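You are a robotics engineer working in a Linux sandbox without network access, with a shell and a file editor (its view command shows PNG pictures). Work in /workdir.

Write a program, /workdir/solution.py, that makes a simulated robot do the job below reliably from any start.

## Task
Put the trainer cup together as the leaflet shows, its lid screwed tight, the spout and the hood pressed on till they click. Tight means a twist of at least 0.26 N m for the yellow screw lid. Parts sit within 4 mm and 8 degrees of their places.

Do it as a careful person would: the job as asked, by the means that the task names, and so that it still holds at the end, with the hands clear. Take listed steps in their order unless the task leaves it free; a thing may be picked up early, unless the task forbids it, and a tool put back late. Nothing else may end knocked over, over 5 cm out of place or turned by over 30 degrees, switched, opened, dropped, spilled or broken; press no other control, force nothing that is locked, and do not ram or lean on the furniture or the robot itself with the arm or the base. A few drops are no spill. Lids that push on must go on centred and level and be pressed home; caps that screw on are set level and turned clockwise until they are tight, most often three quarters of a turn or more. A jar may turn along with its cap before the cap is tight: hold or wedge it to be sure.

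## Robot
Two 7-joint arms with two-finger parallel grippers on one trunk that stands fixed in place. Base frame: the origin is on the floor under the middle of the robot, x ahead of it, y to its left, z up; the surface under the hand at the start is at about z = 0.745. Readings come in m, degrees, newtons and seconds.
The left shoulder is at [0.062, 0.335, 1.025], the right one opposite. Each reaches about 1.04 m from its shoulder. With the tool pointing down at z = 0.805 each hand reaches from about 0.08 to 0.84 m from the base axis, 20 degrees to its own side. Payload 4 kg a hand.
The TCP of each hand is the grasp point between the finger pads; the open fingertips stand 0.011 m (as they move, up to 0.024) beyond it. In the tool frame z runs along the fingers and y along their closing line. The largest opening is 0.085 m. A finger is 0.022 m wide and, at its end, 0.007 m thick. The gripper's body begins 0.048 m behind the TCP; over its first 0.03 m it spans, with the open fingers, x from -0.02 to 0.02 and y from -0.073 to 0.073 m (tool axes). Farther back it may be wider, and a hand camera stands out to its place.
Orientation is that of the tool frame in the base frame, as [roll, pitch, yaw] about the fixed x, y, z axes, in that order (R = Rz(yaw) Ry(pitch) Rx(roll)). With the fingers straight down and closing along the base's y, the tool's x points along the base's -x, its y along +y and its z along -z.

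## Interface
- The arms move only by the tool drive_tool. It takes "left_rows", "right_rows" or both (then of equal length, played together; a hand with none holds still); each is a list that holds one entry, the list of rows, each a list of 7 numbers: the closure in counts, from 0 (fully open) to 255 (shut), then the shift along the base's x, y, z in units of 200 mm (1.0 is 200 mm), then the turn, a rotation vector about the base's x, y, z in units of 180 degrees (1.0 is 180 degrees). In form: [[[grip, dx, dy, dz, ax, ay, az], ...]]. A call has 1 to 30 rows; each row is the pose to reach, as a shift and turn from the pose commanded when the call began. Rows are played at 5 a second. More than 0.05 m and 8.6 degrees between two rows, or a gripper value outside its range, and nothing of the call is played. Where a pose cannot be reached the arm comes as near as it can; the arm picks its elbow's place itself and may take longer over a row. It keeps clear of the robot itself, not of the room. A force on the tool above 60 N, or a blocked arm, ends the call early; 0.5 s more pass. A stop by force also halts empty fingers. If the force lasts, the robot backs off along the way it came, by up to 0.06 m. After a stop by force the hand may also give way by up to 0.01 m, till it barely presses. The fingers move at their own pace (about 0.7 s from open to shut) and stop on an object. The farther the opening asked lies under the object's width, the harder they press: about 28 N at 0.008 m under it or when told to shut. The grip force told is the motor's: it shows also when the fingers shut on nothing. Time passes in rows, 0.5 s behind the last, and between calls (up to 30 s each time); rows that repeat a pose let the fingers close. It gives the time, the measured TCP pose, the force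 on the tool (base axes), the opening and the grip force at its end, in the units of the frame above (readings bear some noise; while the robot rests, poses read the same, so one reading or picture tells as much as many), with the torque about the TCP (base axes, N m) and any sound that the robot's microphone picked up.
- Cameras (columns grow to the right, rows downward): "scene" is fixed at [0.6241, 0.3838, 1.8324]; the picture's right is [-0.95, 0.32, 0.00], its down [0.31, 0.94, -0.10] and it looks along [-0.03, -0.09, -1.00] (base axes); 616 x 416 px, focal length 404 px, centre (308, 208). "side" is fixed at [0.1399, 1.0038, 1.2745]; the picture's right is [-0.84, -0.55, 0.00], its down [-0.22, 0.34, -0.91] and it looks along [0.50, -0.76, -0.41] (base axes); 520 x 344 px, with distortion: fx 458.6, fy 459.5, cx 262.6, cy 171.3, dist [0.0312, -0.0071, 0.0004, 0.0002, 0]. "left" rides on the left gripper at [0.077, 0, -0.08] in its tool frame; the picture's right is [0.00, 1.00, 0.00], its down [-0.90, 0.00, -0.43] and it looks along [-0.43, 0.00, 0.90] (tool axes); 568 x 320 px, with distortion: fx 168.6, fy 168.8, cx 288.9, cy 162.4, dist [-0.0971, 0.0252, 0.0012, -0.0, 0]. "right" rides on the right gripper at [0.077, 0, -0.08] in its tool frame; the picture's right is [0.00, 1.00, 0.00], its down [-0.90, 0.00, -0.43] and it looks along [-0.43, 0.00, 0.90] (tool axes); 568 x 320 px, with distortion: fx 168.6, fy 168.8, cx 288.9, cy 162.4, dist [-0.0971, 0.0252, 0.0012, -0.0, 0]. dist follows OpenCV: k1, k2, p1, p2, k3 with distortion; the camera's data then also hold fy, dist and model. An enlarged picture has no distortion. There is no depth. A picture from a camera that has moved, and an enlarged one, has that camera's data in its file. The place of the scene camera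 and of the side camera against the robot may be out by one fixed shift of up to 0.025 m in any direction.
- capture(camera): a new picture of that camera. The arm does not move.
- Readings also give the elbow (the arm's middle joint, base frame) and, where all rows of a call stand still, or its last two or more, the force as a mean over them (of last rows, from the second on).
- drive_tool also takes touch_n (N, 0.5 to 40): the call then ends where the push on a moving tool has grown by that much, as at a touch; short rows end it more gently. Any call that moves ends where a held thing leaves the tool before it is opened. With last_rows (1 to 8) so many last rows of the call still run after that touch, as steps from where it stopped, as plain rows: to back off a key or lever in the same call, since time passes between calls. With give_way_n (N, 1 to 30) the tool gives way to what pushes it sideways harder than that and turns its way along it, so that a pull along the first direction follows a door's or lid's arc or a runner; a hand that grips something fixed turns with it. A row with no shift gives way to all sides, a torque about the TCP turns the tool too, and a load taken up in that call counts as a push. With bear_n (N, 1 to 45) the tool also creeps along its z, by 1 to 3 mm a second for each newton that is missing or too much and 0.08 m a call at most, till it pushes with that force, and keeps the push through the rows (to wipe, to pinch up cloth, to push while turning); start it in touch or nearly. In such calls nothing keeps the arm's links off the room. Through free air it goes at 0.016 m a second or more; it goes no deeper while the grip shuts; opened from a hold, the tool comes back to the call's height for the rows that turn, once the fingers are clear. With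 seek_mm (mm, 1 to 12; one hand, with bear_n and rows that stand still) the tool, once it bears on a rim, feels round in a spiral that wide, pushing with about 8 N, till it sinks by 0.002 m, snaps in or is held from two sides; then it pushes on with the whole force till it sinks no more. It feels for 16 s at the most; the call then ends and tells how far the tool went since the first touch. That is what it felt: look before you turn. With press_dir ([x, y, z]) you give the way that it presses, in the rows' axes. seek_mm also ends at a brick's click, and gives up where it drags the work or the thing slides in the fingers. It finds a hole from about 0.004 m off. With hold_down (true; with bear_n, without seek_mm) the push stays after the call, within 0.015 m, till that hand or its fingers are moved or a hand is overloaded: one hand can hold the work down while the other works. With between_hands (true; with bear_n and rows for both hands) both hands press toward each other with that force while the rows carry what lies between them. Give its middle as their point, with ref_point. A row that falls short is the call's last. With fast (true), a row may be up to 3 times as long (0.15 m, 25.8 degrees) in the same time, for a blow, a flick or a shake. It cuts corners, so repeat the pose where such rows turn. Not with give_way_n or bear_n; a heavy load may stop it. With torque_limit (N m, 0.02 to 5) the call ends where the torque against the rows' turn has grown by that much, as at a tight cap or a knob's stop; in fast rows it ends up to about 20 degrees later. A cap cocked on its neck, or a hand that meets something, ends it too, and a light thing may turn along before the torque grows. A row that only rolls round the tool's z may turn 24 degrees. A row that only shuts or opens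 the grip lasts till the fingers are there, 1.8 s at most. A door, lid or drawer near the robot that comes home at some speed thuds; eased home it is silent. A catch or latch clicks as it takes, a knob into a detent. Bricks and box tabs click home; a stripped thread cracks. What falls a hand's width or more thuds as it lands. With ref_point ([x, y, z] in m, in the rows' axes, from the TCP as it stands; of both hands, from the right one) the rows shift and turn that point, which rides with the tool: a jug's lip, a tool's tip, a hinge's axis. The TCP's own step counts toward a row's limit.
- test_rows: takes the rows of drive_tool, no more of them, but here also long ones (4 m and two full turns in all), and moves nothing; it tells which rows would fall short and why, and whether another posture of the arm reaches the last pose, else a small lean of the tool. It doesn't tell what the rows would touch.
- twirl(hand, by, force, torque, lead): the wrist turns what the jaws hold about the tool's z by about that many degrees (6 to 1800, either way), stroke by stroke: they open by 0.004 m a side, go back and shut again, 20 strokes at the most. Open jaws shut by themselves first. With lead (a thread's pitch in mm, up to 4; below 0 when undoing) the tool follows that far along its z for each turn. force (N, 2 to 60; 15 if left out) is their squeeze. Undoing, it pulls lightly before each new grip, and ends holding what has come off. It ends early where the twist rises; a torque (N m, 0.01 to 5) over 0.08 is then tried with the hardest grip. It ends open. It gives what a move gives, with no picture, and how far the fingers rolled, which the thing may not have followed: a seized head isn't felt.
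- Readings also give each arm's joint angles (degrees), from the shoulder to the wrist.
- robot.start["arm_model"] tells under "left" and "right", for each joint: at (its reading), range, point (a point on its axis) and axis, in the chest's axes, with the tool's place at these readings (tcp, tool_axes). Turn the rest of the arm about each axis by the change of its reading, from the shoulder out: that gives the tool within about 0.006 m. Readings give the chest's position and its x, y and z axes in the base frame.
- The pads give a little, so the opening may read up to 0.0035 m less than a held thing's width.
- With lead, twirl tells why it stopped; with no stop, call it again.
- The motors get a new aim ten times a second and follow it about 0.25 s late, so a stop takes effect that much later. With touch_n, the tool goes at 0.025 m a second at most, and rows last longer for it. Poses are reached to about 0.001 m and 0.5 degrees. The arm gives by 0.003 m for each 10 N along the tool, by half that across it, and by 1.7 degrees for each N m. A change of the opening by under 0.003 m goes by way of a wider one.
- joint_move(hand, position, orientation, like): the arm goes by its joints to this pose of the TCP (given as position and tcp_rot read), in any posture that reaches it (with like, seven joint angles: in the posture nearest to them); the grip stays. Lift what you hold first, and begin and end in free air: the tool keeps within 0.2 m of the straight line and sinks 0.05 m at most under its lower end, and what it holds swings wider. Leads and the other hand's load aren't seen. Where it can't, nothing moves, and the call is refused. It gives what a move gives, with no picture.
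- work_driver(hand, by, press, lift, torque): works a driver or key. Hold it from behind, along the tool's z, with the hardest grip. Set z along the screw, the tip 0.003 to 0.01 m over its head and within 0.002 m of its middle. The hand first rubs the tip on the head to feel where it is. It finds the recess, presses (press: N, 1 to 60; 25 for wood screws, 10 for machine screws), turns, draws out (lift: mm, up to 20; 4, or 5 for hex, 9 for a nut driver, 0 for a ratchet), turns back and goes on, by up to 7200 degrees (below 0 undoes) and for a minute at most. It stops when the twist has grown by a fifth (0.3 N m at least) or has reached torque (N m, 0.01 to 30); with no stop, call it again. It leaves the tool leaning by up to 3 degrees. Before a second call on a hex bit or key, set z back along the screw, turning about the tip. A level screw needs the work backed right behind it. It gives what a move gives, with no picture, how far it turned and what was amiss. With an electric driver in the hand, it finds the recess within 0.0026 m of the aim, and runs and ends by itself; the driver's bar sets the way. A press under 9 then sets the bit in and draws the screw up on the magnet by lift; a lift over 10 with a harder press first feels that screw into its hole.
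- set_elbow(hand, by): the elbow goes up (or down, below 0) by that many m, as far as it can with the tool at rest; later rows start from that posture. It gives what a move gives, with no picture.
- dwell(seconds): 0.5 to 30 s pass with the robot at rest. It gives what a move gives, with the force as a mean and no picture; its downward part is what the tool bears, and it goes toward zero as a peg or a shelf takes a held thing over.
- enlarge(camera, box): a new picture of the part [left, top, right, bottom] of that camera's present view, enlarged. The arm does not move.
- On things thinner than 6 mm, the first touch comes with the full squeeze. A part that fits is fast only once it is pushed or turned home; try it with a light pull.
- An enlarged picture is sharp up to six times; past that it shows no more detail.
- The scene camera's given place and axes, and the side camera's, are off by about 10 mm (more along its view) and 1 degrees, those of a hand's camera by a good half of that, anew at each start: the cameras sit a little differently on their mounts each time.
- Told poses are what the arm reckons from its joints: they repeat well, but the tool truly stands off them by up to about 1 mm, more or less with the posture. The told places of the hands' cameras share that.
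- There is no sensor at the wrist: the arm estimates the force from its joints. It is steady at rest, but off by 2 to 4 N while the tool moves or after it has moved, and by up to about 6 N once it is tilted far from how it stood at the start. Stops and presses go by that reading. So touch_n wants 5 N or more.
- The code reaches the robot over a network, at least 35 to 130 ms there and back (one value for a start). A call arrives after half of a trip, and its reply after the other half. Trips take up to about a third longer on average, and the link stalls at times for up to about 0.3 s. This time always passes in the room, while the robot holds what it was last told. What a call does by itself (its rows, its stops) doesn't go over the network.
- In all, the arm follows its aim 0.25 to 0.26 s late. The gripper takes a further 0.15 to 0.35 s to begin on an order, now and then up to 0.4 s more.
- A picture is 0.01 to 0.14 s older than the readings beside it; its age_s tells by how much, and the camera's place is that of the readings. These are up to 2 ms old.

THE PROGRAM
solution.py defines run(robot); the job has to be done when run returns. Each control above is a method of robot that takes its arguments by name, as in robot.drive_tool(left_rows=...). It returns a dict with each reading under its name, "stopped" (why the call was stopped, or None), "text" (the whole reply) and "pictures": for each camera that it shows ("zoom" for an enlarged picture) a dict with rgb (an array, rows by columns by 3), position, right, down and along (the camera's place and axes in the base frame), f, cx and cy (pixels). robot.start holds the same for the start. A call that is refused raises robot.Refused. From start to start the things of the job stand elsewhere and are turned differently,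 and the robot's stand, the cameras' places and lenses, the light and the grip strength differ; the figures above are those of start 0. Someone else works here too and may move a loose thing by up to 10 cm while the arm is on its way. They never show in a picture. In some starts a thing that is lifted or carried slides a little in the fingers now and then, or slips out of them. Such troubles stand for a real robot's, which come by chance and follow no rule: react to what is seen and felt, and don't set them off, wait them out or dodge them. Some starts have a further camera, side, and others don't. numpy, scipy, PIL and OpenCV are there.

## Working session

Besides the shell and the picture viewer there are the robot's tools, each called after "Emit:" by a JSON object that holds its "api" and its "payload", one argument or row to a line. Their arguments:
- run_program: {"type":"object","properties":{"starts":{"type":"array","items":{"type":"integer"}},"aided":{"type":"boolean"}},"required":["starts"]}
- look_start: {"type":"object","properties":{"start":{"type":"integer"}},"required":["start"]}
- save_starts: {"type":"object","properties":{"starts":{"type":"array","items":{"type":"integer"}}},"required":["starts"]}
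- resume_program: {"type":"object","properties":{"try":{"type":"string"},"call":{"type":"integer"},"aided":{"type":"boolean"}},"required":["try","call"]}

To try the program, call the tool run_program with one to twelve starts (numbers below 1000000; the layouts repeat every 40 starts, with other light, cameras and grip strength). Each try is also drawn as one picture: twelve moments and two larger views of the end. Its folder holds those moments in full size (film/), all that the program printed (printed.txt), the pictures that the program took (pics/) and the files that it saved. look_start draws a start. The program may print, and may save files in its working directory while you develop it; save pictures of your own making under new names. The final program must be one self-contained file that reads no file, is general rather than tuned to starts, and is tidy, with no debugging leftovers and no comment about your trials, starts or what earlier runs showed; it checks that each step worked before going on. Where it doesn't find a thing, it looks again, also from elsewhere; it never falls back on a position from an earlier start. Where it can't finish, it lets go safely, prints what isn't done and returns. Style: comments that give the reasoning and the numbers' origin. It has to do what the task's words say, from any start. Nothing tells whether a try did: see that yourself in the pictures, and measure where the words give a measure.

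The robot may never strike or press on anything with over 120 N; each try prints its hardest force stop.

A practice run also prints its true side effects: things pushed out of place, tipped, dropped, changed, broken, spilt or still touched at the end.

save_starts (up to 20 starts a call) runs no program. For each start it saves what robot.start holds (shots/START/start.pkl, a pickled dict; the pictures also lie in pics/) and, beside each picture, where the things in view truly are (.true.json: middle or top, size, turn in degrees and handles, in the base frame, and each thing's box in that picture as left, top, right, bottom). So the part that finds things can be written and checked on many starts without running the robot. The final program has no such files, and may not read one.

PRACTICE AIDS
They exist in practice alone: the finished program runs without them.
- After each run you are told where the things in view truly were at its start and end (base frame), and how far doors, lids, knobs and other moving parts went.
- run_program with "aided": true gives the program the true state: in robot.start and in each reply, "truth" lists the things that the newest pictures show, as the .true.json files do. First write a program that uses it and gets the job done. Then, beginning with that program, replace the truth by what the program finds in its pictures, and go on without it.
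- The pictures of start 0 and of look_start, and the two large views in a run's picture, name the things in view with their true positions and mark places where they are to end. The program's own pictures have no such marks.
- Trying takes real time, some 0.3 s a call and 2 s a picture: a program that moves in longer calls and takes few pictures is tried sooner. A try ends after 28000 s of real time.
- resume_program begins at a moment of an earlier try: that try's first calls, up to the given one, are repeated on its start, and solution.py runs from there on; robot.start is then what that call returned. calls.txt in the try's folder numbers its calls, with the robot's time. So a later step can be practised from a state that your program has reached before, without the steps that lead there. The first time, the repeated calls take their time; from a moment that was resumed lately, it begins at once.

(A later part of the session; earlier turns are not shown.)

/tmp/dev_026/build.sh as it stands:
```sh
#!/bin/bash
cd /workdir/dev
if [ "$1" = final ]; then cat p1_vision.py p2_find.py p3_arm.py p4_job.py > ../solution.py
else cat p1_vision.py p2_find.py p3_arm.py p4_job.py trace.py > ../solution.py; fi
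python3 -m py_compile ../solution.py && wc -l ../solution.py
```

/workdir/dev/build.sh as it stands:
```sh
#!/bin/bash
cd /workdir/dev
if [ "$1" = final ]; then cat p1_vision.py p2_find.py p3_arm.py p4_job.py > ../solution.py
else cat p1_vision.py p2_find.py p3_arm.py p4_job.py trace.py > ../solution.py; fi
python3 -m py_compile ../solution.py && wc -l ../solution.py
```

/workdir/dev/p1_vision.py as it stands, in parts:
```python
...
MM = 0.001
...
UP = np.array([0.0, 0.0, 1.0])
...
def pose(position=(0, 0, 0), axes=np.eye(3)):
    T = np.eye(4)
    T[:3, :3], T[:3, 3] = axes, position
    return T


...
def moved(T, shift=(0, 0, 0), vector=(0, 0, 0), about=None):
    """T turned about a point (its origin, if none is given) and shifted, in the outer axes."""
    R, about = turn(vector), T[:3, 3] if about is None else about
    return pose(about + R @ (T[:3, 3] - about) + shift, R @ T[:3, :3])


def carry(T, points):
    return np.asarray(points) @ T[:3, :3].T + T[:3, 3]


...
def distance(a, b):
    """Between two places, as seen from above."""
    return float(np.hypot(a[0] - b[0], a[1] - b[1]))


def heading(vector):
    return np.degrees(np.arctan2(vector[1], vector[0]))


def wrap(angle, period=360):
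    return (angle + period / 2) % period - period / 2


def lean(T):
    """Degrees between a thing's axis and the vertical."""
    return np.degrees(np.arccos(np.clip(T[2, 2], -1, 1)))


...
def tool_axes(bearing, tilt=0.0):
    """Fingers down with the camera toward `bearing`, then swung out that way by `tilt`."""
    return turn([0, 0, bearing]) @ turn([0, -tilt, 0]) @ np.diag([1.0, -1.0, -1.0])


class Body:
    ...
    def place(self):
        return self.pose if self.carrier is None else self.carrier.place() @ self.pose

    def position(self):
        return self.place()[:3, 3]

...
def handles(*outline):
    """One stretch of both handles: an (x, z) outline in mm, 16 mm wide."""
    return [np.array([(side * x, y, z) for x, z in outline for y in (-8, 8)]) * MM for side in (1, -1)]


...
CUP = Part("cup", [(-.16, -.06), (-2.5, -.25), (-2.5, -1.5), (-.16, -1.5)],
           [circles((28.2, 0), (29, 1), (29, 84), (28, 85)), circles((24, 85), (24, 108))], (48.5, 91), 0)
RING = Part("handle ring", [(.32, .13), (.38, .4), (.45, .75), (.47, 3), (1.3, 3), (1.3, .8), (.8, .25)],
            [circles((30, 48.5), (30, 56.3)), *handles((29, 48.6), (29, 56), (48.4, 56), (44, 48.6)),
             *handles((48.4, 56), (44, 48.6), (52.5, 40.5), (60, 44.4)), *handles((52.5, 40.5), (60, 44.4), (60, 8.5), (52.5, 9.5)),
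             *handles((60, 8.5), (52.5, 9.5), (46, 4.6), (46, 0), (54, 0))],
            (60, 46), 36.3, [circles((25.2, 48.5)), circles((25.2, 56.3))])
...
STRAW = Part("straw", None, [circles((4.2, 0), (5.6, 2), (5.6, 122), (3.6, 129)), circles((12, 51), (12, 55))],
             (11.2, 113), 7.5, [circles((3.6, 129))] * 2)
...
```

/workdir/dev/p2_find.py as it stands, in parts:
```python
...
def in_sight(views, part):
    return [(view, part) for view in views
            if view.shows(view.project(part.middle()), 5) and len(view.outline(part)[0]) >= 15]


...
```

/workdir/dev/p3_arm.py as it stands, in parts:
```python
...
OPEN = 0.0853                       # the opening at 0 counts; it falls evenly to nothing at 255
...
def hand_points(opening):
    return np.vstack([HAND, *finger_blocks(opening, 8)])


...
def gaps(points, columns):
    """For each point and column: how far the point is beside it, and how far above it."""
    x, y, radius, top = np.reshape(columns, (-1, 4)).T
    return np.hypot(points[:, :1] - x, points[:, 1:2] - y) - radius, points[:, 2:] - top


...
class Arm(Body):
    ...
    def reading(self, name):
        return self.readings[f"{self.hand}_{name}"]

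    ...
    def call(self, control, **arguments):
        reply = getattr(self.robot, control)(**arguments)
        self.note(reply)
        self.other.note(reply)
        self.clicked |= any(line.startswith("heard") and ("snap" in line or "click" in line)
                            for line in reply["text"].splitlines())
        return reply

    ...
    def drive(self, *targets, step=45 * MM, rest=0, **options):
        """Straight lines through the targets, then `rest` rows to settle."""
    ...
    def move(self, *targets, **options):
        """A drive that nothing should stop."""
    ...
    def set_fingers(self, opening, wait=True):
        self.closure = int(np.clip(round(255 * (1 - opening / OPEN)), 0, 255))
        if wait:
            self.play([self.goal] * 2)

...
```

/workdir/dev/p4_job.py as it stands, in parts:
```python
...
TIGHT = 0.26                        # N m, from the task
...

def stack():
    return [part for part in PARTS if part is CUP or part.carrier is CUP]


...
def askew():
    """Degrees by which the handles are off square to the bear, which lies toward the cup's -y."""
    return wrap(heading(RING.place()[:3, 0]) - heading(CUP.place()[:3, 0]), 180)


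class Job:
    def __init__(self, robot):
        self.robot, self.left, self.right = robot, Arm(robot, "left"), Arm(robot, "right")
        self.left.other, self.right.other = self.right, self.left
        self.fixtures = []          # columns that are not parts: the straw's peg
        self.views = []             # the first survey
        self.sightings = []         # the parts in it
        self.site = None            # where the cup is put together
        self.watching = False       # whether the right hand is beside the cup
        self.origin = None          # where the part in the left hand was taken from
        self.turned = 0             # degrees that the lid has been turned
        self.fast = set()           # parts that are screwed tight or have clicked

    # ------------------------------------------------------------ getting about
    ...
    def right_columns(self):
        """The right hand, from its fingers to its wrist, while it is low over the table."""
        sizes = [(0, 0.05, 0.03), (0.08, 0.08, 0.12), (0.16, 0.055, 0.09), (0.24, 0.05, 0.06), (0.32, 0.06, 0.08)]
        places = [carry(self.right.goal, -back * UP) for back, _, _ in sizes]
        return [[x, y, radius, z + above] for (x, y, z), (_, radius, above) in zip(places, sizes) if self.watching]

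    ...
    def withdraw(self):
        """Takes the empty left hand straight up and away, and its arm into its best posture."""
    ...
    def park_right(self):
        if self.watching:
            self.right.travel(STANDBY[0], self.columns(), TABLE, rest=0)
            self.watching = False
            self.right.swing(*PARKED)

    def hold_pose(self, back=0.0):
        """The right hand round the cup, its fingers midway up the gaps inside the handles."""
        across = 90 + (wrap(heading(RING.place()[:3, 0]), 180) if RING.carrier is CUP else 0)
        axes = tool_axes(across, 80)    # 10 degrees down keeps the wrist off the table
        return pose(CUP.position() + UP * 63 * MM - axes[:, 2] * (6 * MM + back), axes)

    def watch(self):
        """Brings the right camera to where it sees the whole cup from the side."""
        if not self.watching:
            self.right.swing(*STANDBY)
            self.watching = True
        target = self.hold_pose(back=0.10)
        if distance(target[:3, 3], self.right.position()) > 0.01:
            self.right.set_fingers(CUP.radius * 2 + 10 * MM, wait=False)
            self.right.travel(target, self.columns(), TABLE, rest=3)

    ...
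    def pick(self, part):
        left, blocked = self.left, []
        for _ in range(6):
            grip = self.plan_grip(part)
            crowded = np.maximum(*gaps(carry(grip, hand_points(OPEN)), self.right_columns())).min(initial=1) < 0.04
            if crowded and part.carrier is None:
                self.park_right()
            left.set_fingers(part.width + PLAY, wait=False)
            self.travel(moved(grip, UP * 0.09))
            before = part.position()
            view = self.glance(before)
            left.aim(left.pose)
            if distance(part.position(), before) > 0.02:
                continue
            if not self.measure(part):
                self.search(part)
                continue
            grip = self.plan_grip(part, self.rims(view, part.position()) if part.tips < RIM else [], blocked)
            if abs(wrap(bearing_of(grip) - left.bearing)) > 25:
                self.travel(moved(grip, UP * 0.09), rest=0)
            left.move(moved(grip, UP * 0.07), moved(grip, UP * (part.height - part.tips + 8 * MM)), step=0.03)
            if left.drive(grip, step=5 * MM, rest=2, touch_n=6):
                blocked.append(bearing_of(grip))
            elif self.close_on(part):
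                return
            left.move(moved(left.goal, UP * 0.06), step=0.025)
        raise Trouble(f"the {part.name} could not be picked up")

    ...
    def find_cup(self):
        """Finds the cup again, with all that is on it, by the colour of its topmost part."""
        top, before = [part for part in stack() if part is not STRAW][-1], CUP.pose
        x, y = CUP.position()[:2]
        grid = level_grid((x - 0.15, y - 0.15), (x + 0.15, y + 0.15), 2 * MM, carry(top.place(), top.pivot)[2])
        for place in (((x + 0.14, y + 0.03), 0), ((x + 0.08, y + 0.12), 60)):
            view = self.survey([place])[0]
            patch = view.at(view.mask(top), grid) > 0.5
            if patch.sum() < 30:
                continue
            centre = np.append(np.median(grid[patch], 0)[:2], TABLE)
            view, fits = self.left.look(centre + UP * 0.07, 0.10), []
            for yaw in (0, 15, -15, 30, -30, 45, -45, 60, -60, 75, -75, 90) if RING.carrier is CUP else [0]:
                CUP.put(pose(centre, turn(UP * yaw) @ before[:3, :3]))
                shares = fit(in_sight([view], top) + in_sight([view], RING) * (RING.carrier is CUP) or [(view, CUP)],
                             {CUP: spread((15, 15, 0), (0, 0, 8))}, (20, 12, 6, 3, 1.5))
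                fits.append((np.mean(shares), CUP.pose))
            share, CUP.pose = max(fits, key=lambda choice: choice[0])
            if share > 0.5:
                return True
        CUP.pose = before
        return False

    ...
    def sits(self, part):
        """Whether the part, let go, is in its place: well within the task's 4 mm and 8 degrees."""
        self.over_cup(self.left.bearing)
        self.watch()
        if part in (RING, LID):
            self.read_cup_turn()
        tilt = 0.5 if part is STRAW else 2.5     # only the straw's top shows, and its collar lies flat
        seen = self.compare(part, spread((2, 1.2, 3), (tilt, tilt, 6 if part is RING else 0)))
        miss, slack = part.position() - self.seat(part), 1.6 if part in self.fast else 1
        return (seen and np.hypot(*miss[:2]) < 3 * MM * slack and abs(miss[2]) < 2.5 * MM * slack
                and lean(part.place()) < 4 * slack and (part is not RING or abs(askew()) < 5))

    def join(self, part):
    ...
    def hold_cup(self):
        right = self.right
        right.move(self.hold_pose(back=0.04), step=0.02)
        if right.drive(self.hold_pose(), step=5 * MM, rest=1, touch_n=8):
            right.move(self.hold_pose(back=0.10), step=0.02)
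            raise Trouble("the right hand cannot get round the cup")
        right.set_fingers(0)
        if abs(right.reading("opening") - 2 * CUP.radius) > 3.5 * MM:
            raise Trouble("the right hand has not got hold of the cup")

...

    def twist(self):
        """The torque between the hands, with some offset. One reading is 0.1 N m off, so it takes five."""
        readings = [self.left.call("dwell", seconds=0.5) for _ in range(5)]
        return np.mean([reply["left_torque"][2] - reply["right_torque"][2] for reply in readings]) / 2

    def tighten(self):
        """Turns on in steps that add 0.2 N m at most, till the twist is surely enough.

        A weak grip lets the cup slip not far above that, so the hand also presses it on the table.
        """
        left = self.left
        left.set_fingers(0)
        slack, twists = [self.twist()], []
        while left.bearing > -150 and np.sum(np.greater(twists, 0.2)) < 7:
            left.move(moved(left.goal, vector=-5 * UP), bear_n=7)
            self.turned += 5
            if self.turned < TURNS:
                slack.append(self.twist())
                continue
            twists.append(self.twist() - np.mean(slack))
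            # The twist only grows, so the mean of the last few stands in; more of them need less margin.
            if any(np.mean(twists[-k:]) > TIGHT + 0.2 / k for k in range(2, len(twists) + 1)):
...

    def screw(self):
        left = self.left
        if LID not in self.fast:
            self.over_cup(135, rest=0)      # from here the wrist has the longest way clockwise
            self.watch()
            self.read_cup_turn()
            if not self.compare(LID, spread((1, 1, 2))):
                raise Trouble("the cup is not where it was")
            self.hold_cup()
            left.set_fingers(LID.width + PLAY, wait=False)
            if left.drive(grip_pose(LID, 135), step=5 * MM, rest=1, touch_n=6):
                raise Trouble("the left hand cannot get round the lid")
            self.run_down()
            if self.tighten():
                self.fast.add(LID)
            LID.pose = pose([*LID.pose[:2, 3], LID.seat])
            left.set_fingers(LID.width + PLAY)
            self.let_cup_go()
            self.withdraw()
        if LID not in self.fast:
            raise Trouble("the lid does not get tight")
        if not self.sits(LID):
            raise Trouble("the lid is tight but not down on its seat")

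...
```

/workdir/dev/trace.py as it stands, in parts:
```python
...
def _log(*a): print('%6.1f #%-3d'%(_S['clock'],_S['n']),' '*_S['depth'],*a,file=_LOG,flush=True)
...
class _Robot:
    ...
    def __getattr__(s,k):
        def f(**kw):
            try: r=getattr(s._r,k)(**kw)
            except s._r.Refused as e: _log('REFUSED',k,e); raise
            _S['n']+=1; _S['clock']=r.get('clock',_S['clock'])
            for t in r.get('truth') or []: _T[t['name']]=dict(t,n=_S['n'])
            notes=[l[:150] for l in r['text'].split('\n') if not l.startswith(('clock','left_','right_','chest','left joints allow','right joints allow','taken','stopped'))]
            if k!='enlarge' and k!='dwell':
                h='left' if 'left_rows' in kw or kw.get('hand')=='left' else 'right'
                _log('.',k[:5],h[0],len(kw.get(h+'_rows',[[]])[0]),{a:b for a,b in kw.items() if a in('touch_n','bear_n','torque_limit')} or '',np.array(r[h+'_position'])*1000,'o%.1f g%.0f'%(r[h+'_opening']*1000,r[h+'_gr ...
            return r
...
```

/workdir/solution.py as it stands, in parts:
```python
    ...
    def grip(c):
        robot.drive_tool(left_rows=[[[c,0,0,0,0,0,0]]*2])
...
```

```bash
cd /workdir && for s in 91 92 96 100; do echo == $s; grep -A40 "> tighten" runs/027_start$s/trace.txt | grep -E "< twist|< tighten|drive l" | cut -c1-140 | head -24; done
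```

```text
== 91
 297.3 #176    . drive l 2  [281.5 211.1 875.8] o58.9 g24 F [-0.8 -0.9  1.6] q [  6  10 -23 135   5  36  -2]  
 302.8 #181    < twist np.float64(0.175)
 303.6 #182    . drive l 1 {'bear_n': 7} [281.7 210.9 875.7] o58.9 g24 F [-0.8  0.7  5.6] q [  5  11 -24 134   5  36   2]  
 309.2 #187    < twist np.float64(0.22200000000000003)
 310.1 #188    . drive l 1 {'bear_n': 7} [282.  210.8 875.5] o58.9 g24 F [-1.7  0.9  8.3] q [  4  11 -25 134   6  36   7]  
 315.6 #193    < twist np.float64(0.127)
 316.4 #194    . drive l 1 {'bear_n': 7} [281.6 210.7 874.9] o58.9 g24 F [-1.9 -0.2  5.1] q [  4  11 -26 135   6  35  11]  
 321.8 #199    < twist np.float64(0.191)
 322.6 #200    . drive l 1 {'bear_n': 7} [281.7 210.8 874.6] o58.9 g24 F [-0.7 -1.3  6.4] q [  3  11 -27 135   6  35  15]  
 328.2 #205    < twist np.float64(0.33599999999999997)
 329.0 #206    . drive l 1 {'bear_n': 7} [282.3 210.6 874.3] o58.9 g23 F [-0.7 -0.1  4.5] q [  2  12 -28 134   7  36  19]  
 334.5 #211    < twist np.float64(0.41)
 335.4 #212    . drive l 1 {'bear_n': 7} [282.3 210.3 873.8] o58.9 g24 F [-0.1 -1.3  5. ] q [  2  12 -29 134   8  36  23]  
 340.9 #217    < twist np.float64(0.45099999999999996)
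 341.7 #218    . drive l 1 {'bear_n': 7} [282.6 210.3 872.8] o58.4 g23 F [-0.5 -2.   4.4] q [  0  12 -30 134   8  36  29]  
 347.2 #223    < twist np.float64(0.24100000000000002)
 348.0 #224    . drive l 1 {'bear_n': 7} [282.2 210.8 872.7] o57.9 g22 F [-1.5  0.1  5.3] q [ -1  12 -31 134   9  36  32]  
 353.5 #229    < twist np.float64(0.547)
 354.3 #230    . drive l 1 {'bear_n': 7} [282.2 210.5 872.1] o58.4 g23 F [ 0.  -1.8  3.7] q [ -1  13 -32 134   9  36  36]  
 359.8 #235    < twist np.float64(0.6839999999999999)
 359.8 #235   < tighten True
 361.4 #236   . drive l 2  [282.1 210.3 872.1] o72.8 g0 F [-0.3 -1.   0.2] q [ -1  13 -32 134  10  36  37]  
 366.5 #239    . drive l 3  [281.4 210.5 889.9] o72.8 g0 F [-0.8 -1.2 -0.2] q [ -4  10 -34 132   6  40  41]  
 367.9 #240    . drive l 4  [ 281.2  210.9 1038.2] o72.8 g0 F [-0.5 -1.   0.3] q [ -9  -7 -31 113  -5  73  55]  
== 92
 267.9 #161    . drive l 2  [364.1 211.  875.9] o58.0 g35 F [1.1 0.2 2.5] q [  7  19 -17 122   7  41   2]  
 273.1 #166    < twist np.float64(0.045000000000000005)
 273.9 #167    . drive l 1 {'bear_n': 7} [364.3 210.6 875.6] o58.0 g35 F [-1.3  0.4  4.4] q [  6  19 -18 122   8  41   6]  
 279.2 #172    < twist np.float64(0.16499999999999998)
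 280.1 #173    . drive l 1 {'bear_n': 7} [365.  210.4 875.7] o58.0 g35 F [-3.6 -1.  10.1] q [  5  19 -19 122   8  41  10]  
 285.4 #178    < twist np.float64(0.159)
 286.3 #179    . drive l 1 {'bear_n': 7} [364.7 210.3 875.6] o58.0 g34 F [-1.7 -0.1  8.2] q [  4  19 -20 122   9  41  14]  
 291.6 #184    < twist np.float64(0.07499999999999998)
 292.3 #185    . drive l 1 {'bear_n': 7} [364.7 210.3 875.6] o58.0 g34 F [-2.3 -0.7  8.1] q [  4  20 -22 122  10  41  18]  
 297.6 #190    < twist np.float64(0.318)
 298.4 #191    . drive l 1 {'bear_n': 7} [365.1 210.4 875.6] o58.0 g34 F [-0.5 -1.1  7.2] q [  3  20 -22 121  10  42  22]  
 303.7 #196    < twist np.float64(0.49400000000000005)
 304.4 #197    . drive l 1 {'bear_n': 7} [365.1 210.9 875.5] o58.0 g35 F [ 0.5 -1.5  6.8] q [  2  20 -24 121  11  42  26]  
 309.7 #202    < twist np.float64(0.575)
 309.7 #202   < tighten True
 311.5 #203   . drive l 2  [365.  211.3 875.5] o71.9 g0 F [ 0.5 -0.6  0.6] q [  2  20 -24 121  11  42  26]  
 316.0 #206    . drive l 3  [364.5 211.2 892.6] o71.9 g0 F [ 1.  -0.4 -0.6] q [  1  18 -25 120  10  45  28]  
 317.3 #207    . drive l 4  [ 363.9  210.6 1037.1] o71.9 g0 F [ 1.6 -1.6 -1.2] q [ -3   6 -26 103   2  73  36]  
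 323.1 #209    . drive l 13  [364.7 210.1 928.9] o71.9 g0 F [ 1.3 -0.3 -0.9] q [ 14  12  -8 117   2  51 -34]  
== 96
 304.3 #185    . drive l 2  [279.7 210.8 875.8] o58.9 g21 F [ 1.6 -0.1 -0.6] q [  4  10 -25 135   6  35  -4]  
 309.7 #190    < twist np.float64(-0.121)
 310.5 #191    . drive l 1 {'bear_n': 7} [279.9 210.5 875.6] o58.9 g21 F [-0.9  0.4  5.8] q [  4  11 -26 135   6  35   0]  
 315.8 #196    < twist np.float64(-0.23500000000000001)
 316.6 #197    . drive l 1 {'bear_n': 7} [280.  210.5 875.4] o58.9 g20 F [-2.  -0.2  9.2] q [  3  11 -27 135   7  35   5]  
 322.0 #202    < twist np.float64(-0.188)
 322.8 #203    . drive l 1 {'bear_n': 7} [280.2 211.1 875. ] o58.9 g21 F [-1.5 -0.9  7.4] q [  2  11 -28 135   7  35  10]  
 328.1 #208    < twist np.float64(-0.215)
 328.9 #209    . drive l 1 {'bear_n': 7} [280.2 210.9 874.8] o58.9 g20 F [-1.1 -0.2  4.6] q [  1  11 -29 135   7  35  14]  
 334.3 #214    < twist np.float64(0.062)
 335.1 #215    . drive l 1 {'bear_n': 7} [280.7 210.2 874.5] o58.9 g20 F [-0.7 -0.8  4.9] q [  0  12 -30 134   8  36  18]  
 340.4 #220    < twist np.float64(0.098)
 341.2 #221    . drive l 1 {'bear_n': 7} [280.7 210.4 873.7] o58.3 g20 F [ 0.2 -2.4  5. ] q [  0  12 -31 135   8  35  22]  
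 346.6 #226    < twist np.float64(-0.05)
 347.5 #227    . drive l 1 {'bear_n': 7} [280.4 210.9 873. ] o58.0 g19 F [ 0.3 -0.8  5.8] q [ -1  12 -32 134   9  36  27]  
 352.9 #232    < twist np.float64(0.043)
 353.8 #233    . drive l 1 {'bear_n': 7} [281.  209.8 872.5] o58.3 g20 F [-0.5 -1.1  6.4] q [ -2  13 -33 134  10  36  31]  
 359.2 #238    < twist np.float64(0.095)
 360.0 #239    . drive l 1 {'bear_n': 7} [280.7 210.8 872.2] o58.9 g21 F [-1.2 -1.6  5.1] q [ -3  13 -34 134  10  36  35]  
 365.4 #244    < twist np.float64(0.271)
 365.4 #244   < tighten True
 367.2 #245   . drive l 2  [280.  210.8 872. ] o73.3 g0 F [-0.2  0.3  0.6] q [ -3  13 -34 134  10  36  35]  
 371.7 #248    . drive l 3  [279.4 211.2 889.9] o73.3 g0 F [ 0.2  0.  -1.4] q [ -5  10 -36 133   7  40  39]  
 373.1 #249    . drive l 4  [ 279.8  211.1 1038.1] o73.3 g0 F [ 0.3 -0.3 -1.4] q [-11  -7 -32 113  -5  73  55]  
== 100
 272.5 #161    . drive l 2  [285.4 212.4 875.6] o58.1 g20 F [-1.2  0.1  1.7] q [  3  11 -26 134   6  36  -5]  
 278.0 #166    < twist np.float64(0.071)
 278.8 #167    . drive l 1 {'bear_n': 7} [285.5 212.2 875.5] o58.1 g19 F [-0.3  0.4  1.4] q [  3  11 -27 134   7  36   0]  
 284.3 #172    < twist np.float64(0.023)
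 285.1 #173    . drive l 1 {'bear_n': 7} [285.7 212.1 875.3] o58.1 g20 F [-0.6  0.9  7.9] q [  2  12 -28 134   8  36   4]  
 290.6 #178    < twist np.float64(0.021000000000000005)
 291.3 #179    . drive l 1 {'bear_n': 7} [285.6 212.1 875.3] o58.1 g20 F [-2.3 -3.2  7. ] q [  1  12 -29 134   8  36   8]  
 296.8 #184    < twist np.float64(0.089)
 297.6 #185    . drive l 1 {'bear_n': 7} [285.9 212.2 875.2] o58.1 g20 F [-1.2 -1.6  7.1] q [  0  12 -30 134   8  36  13]  
 303.1 #190    < twist np.float64(0.336)
 303.9 #191    . drive l 1 {'bear_n': 7} [285.9 211.9 875.2] o58.1 g20 F [-1.  -3.6  6.1] q [ -1  12 -31 134   9  36  16]  
 309.4 #196    < twist np.float64(0.6100000000000001)
 309.4 #196   < tighten True
 311.2 #197   . drive l 2  [285.6 211.9 875.2] o72.5 g0 F [ 0.4 -1.   0.9] q [ -1  12 -31 134   9  36  17]  
 315.8 #200    . drive l 3  [285.5 211.7 893.3] o72.5 g0 F [-0.5  0.5 -1.3] q [ -3   9 -32 132   6  41  21]  
 317.2 #201    . drive l 4  [ 285.1  212.7 1038.1] o72.5 g0 F [ 0.8  0.2 -0.9] q [ -8  -6 -29 113  -4  73  34]  
 323.1 #203    . drive l 14  [284.8 210.7 928.7] o72.5 g0 F [-1.4  1.8  0.8] q [ 14   3 -14 128   1  49 -39]  
```

```bash
cd /workdir && cp -r dev dev_bak_1730 && python3 - <<'EOF'
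import re
p='dev/p4_job.py'; s=open(p).read()
def rep(a,b):
    global s
    assert s.count(a)==1,(s.count(a),a)
    s=s.replace(a,b)
rep('''    def hold_pose(self, back=0.0):
        """The right hand round the cup, its fingers midway up the gaps inside the handles."""
        across = 90 + (wrap(heading(RING.place()[:3, 0]), 180) if RING.carrier is CUP else 0)
        axes = tool_axes(across, 80)    # 10 degrees down keeps the wrist off the table
        return pose(CUP.position() + UP * 63 * MM - axes[:, 2] * (6 * MM + back), axes)

''','')
rep('''def stack():
''','''def hold_pose(back, handles=0):
    """The right hand `back` from its hold on the cup, midway up the gaps inside the handles."""
    axes = tool_axes(90 + handles, 80)      # 10 degrees down keeps the wrist off the table
    return pose(CUP.position() + UP * 63 * MM - axes[:, 2] * (6 * MM + back), axes)


def stack():
''')
rep('target = self.hold_pose(back=0.10)','target = hold_pose(0.10)')
rep('''        right = self.right
        right.move(self.hold_pose(back=0.04), step=0.02)
        if right.drive(self.hold_pose(), step=5 * MM, rest=1, touch_n=8):
            right.move(self.hold_pose(back=0.10), step=0.02)
''','''        right, handles = self.right, wrap(heading(RING.place()[:3, 0]), 180)
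        right.move(hold_pose(0.10, handles), hold_pose(0.04, handles), step=0.02)
        if right.drive(hold_pose(0, handles), step=5 * MM, rest=1, touch_n=8):
            right.move(hold_pose(0.10, handles), step=0.02)
''')
rep('''            crowded = np.maximum(*gaps(carry(grip, hand_points(OPEN)), self.right_columns())).min(initial=1) < 0.04
            if crowded and part.carrier is None:
''','''            room = np.maximum(*gaps(carry(grip, hand_points(OPEN)), self.right_columns())).min(initial=1)
            if part.carrier is None and (room < 0.04 or distance(self.right.reading("elbow"), grip[:3, 3]) < 0.3):
''')
rep('''        self.fast = set()           # parts that are screwed tight or have clicked
''','''        self.seated = [CUP]         # parts that have been seen in their places
        self.fast = set()           # parts that are screwed tight or have clicked
''')
rep('''        top, before = [part for part in stack() if part is not STRAW][-1], CUP.pose
''','''        top, ringed, before = [part for part in self.seated if part is not STRAW][-1], RING in self.seated, CUP.pose
''')
rep('''-75, 90) if RING.carrier is CUP else [0]:''','''-75, 90) if ringed else [0]:''')
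rep('''in_sight([view], RING) * (RING.carrier is CUP) or''','''in_sight([view], RING) * ringed or''')
rep('''                fits.append((np.mean(shares), CUP.pose))
''','''                fits.append((np.mean(shares), CUP.pose))
                if min(shares) > 0.7:
                    break
''')
rep('''        return (seen and np.hypot(*miss[:2]) < 3 * MM * slack and abs(miss[2]) < 2.5 * MM * slack
                and lean(part.place()) < 4 * slack and (part is not RING or abs(askew()) < 5))
''','''        good = (seen and np.hypot(*miss[:2]) < 3 * MM * slack and abs(miss[2]) < 2.5 * MM * slack
                and lean(part.place()) < 4 * slack and (part is not RING or abs(askew()) < 5))
        self.seated += [part] * good
        return good
''')
a=s.index('    def twist(self):'); b=s.index('    def screw(self):')
s=s[:a]+'''    def twist(self):
        """The torque on the left hand, with some offset. One reading is 0.15 N m off, so it takes five."""
        return np.mean([self.left.call("dwell", seconds=0.5)["left_torque"][2] for _ in range(5)])

    def tighten(self):
        """Turns on in steps that add 0.2 N m at most, to twice the twist asked or till a grip slips.

        A weak grip lets the cup slip not far above TIGHT, so the hand also presses it on the table.
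        """
        left = self.left
        offset, twists = self.twist(), [0] * 8
        left.set_fingers(0)
        while left.bearing > -150:
            left.move(moved(left.goal, vector=-5 * UP), bear_n=3.5)
            self.turned += 5
            twists.append(self.twist() - offset)
            if np.mean(twists[-2:]) > 2 * TIGHT or np.mean(twists[-8:]) > 1.2 * TIGHT:
                return True
        return np.mean(twists[-8:]) > TIGHT

'''+s[b:]
rep('''        self.withdraw()
        if self.site is not None and CUP.carrier''','''        self.withdraw()
        self.park_right()
        if self.site is not None and CUP.carrier''')
open(p,'w').write(s)
p='dev/trace.py'; s=open(p).read()
rep('''            if k!='enlarge' and k!='dwell':''','''            if k=='dwell': _S.setdefault('tq',[]).append((r['left_torque'][2],r['right_torque'][2]))
            if k=='dwell' and len(_S['tq'])==5: _log('tq',(np.mean(_S['tq'],0)*100).round(),(np.std(_S['tq'],0)*100).round()); _S['tq']=[]
            if k!='enlarge' and k!='dwell':''')
rep("""(r['stopped'] or '')[:90],notes or '')""","""('el %s'%(np.array(r['right_elbow'])*100).round() if h=='right' else ''),(r['stopped'] or '')[:90],notes or '')""")
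open(p,'w').write(s)
EOF
dev/build.sh; grep -n "hold_pose" dev/p4_job.py
```

```text
1464 ../solution.py
36:def hold_pose(back, handles=0):
106:        target = hold_pose(0.10)
510:        right.move(hold_pose(0.10, handles), hold_pose(0.04, handles), step=0.02)
511:        if right.drive(hold_pose(0, handles), step=5 * MM, rest=1, touch_n=8):
512:            right.move(hold_pose(0.10, handles), step=0.02)
```

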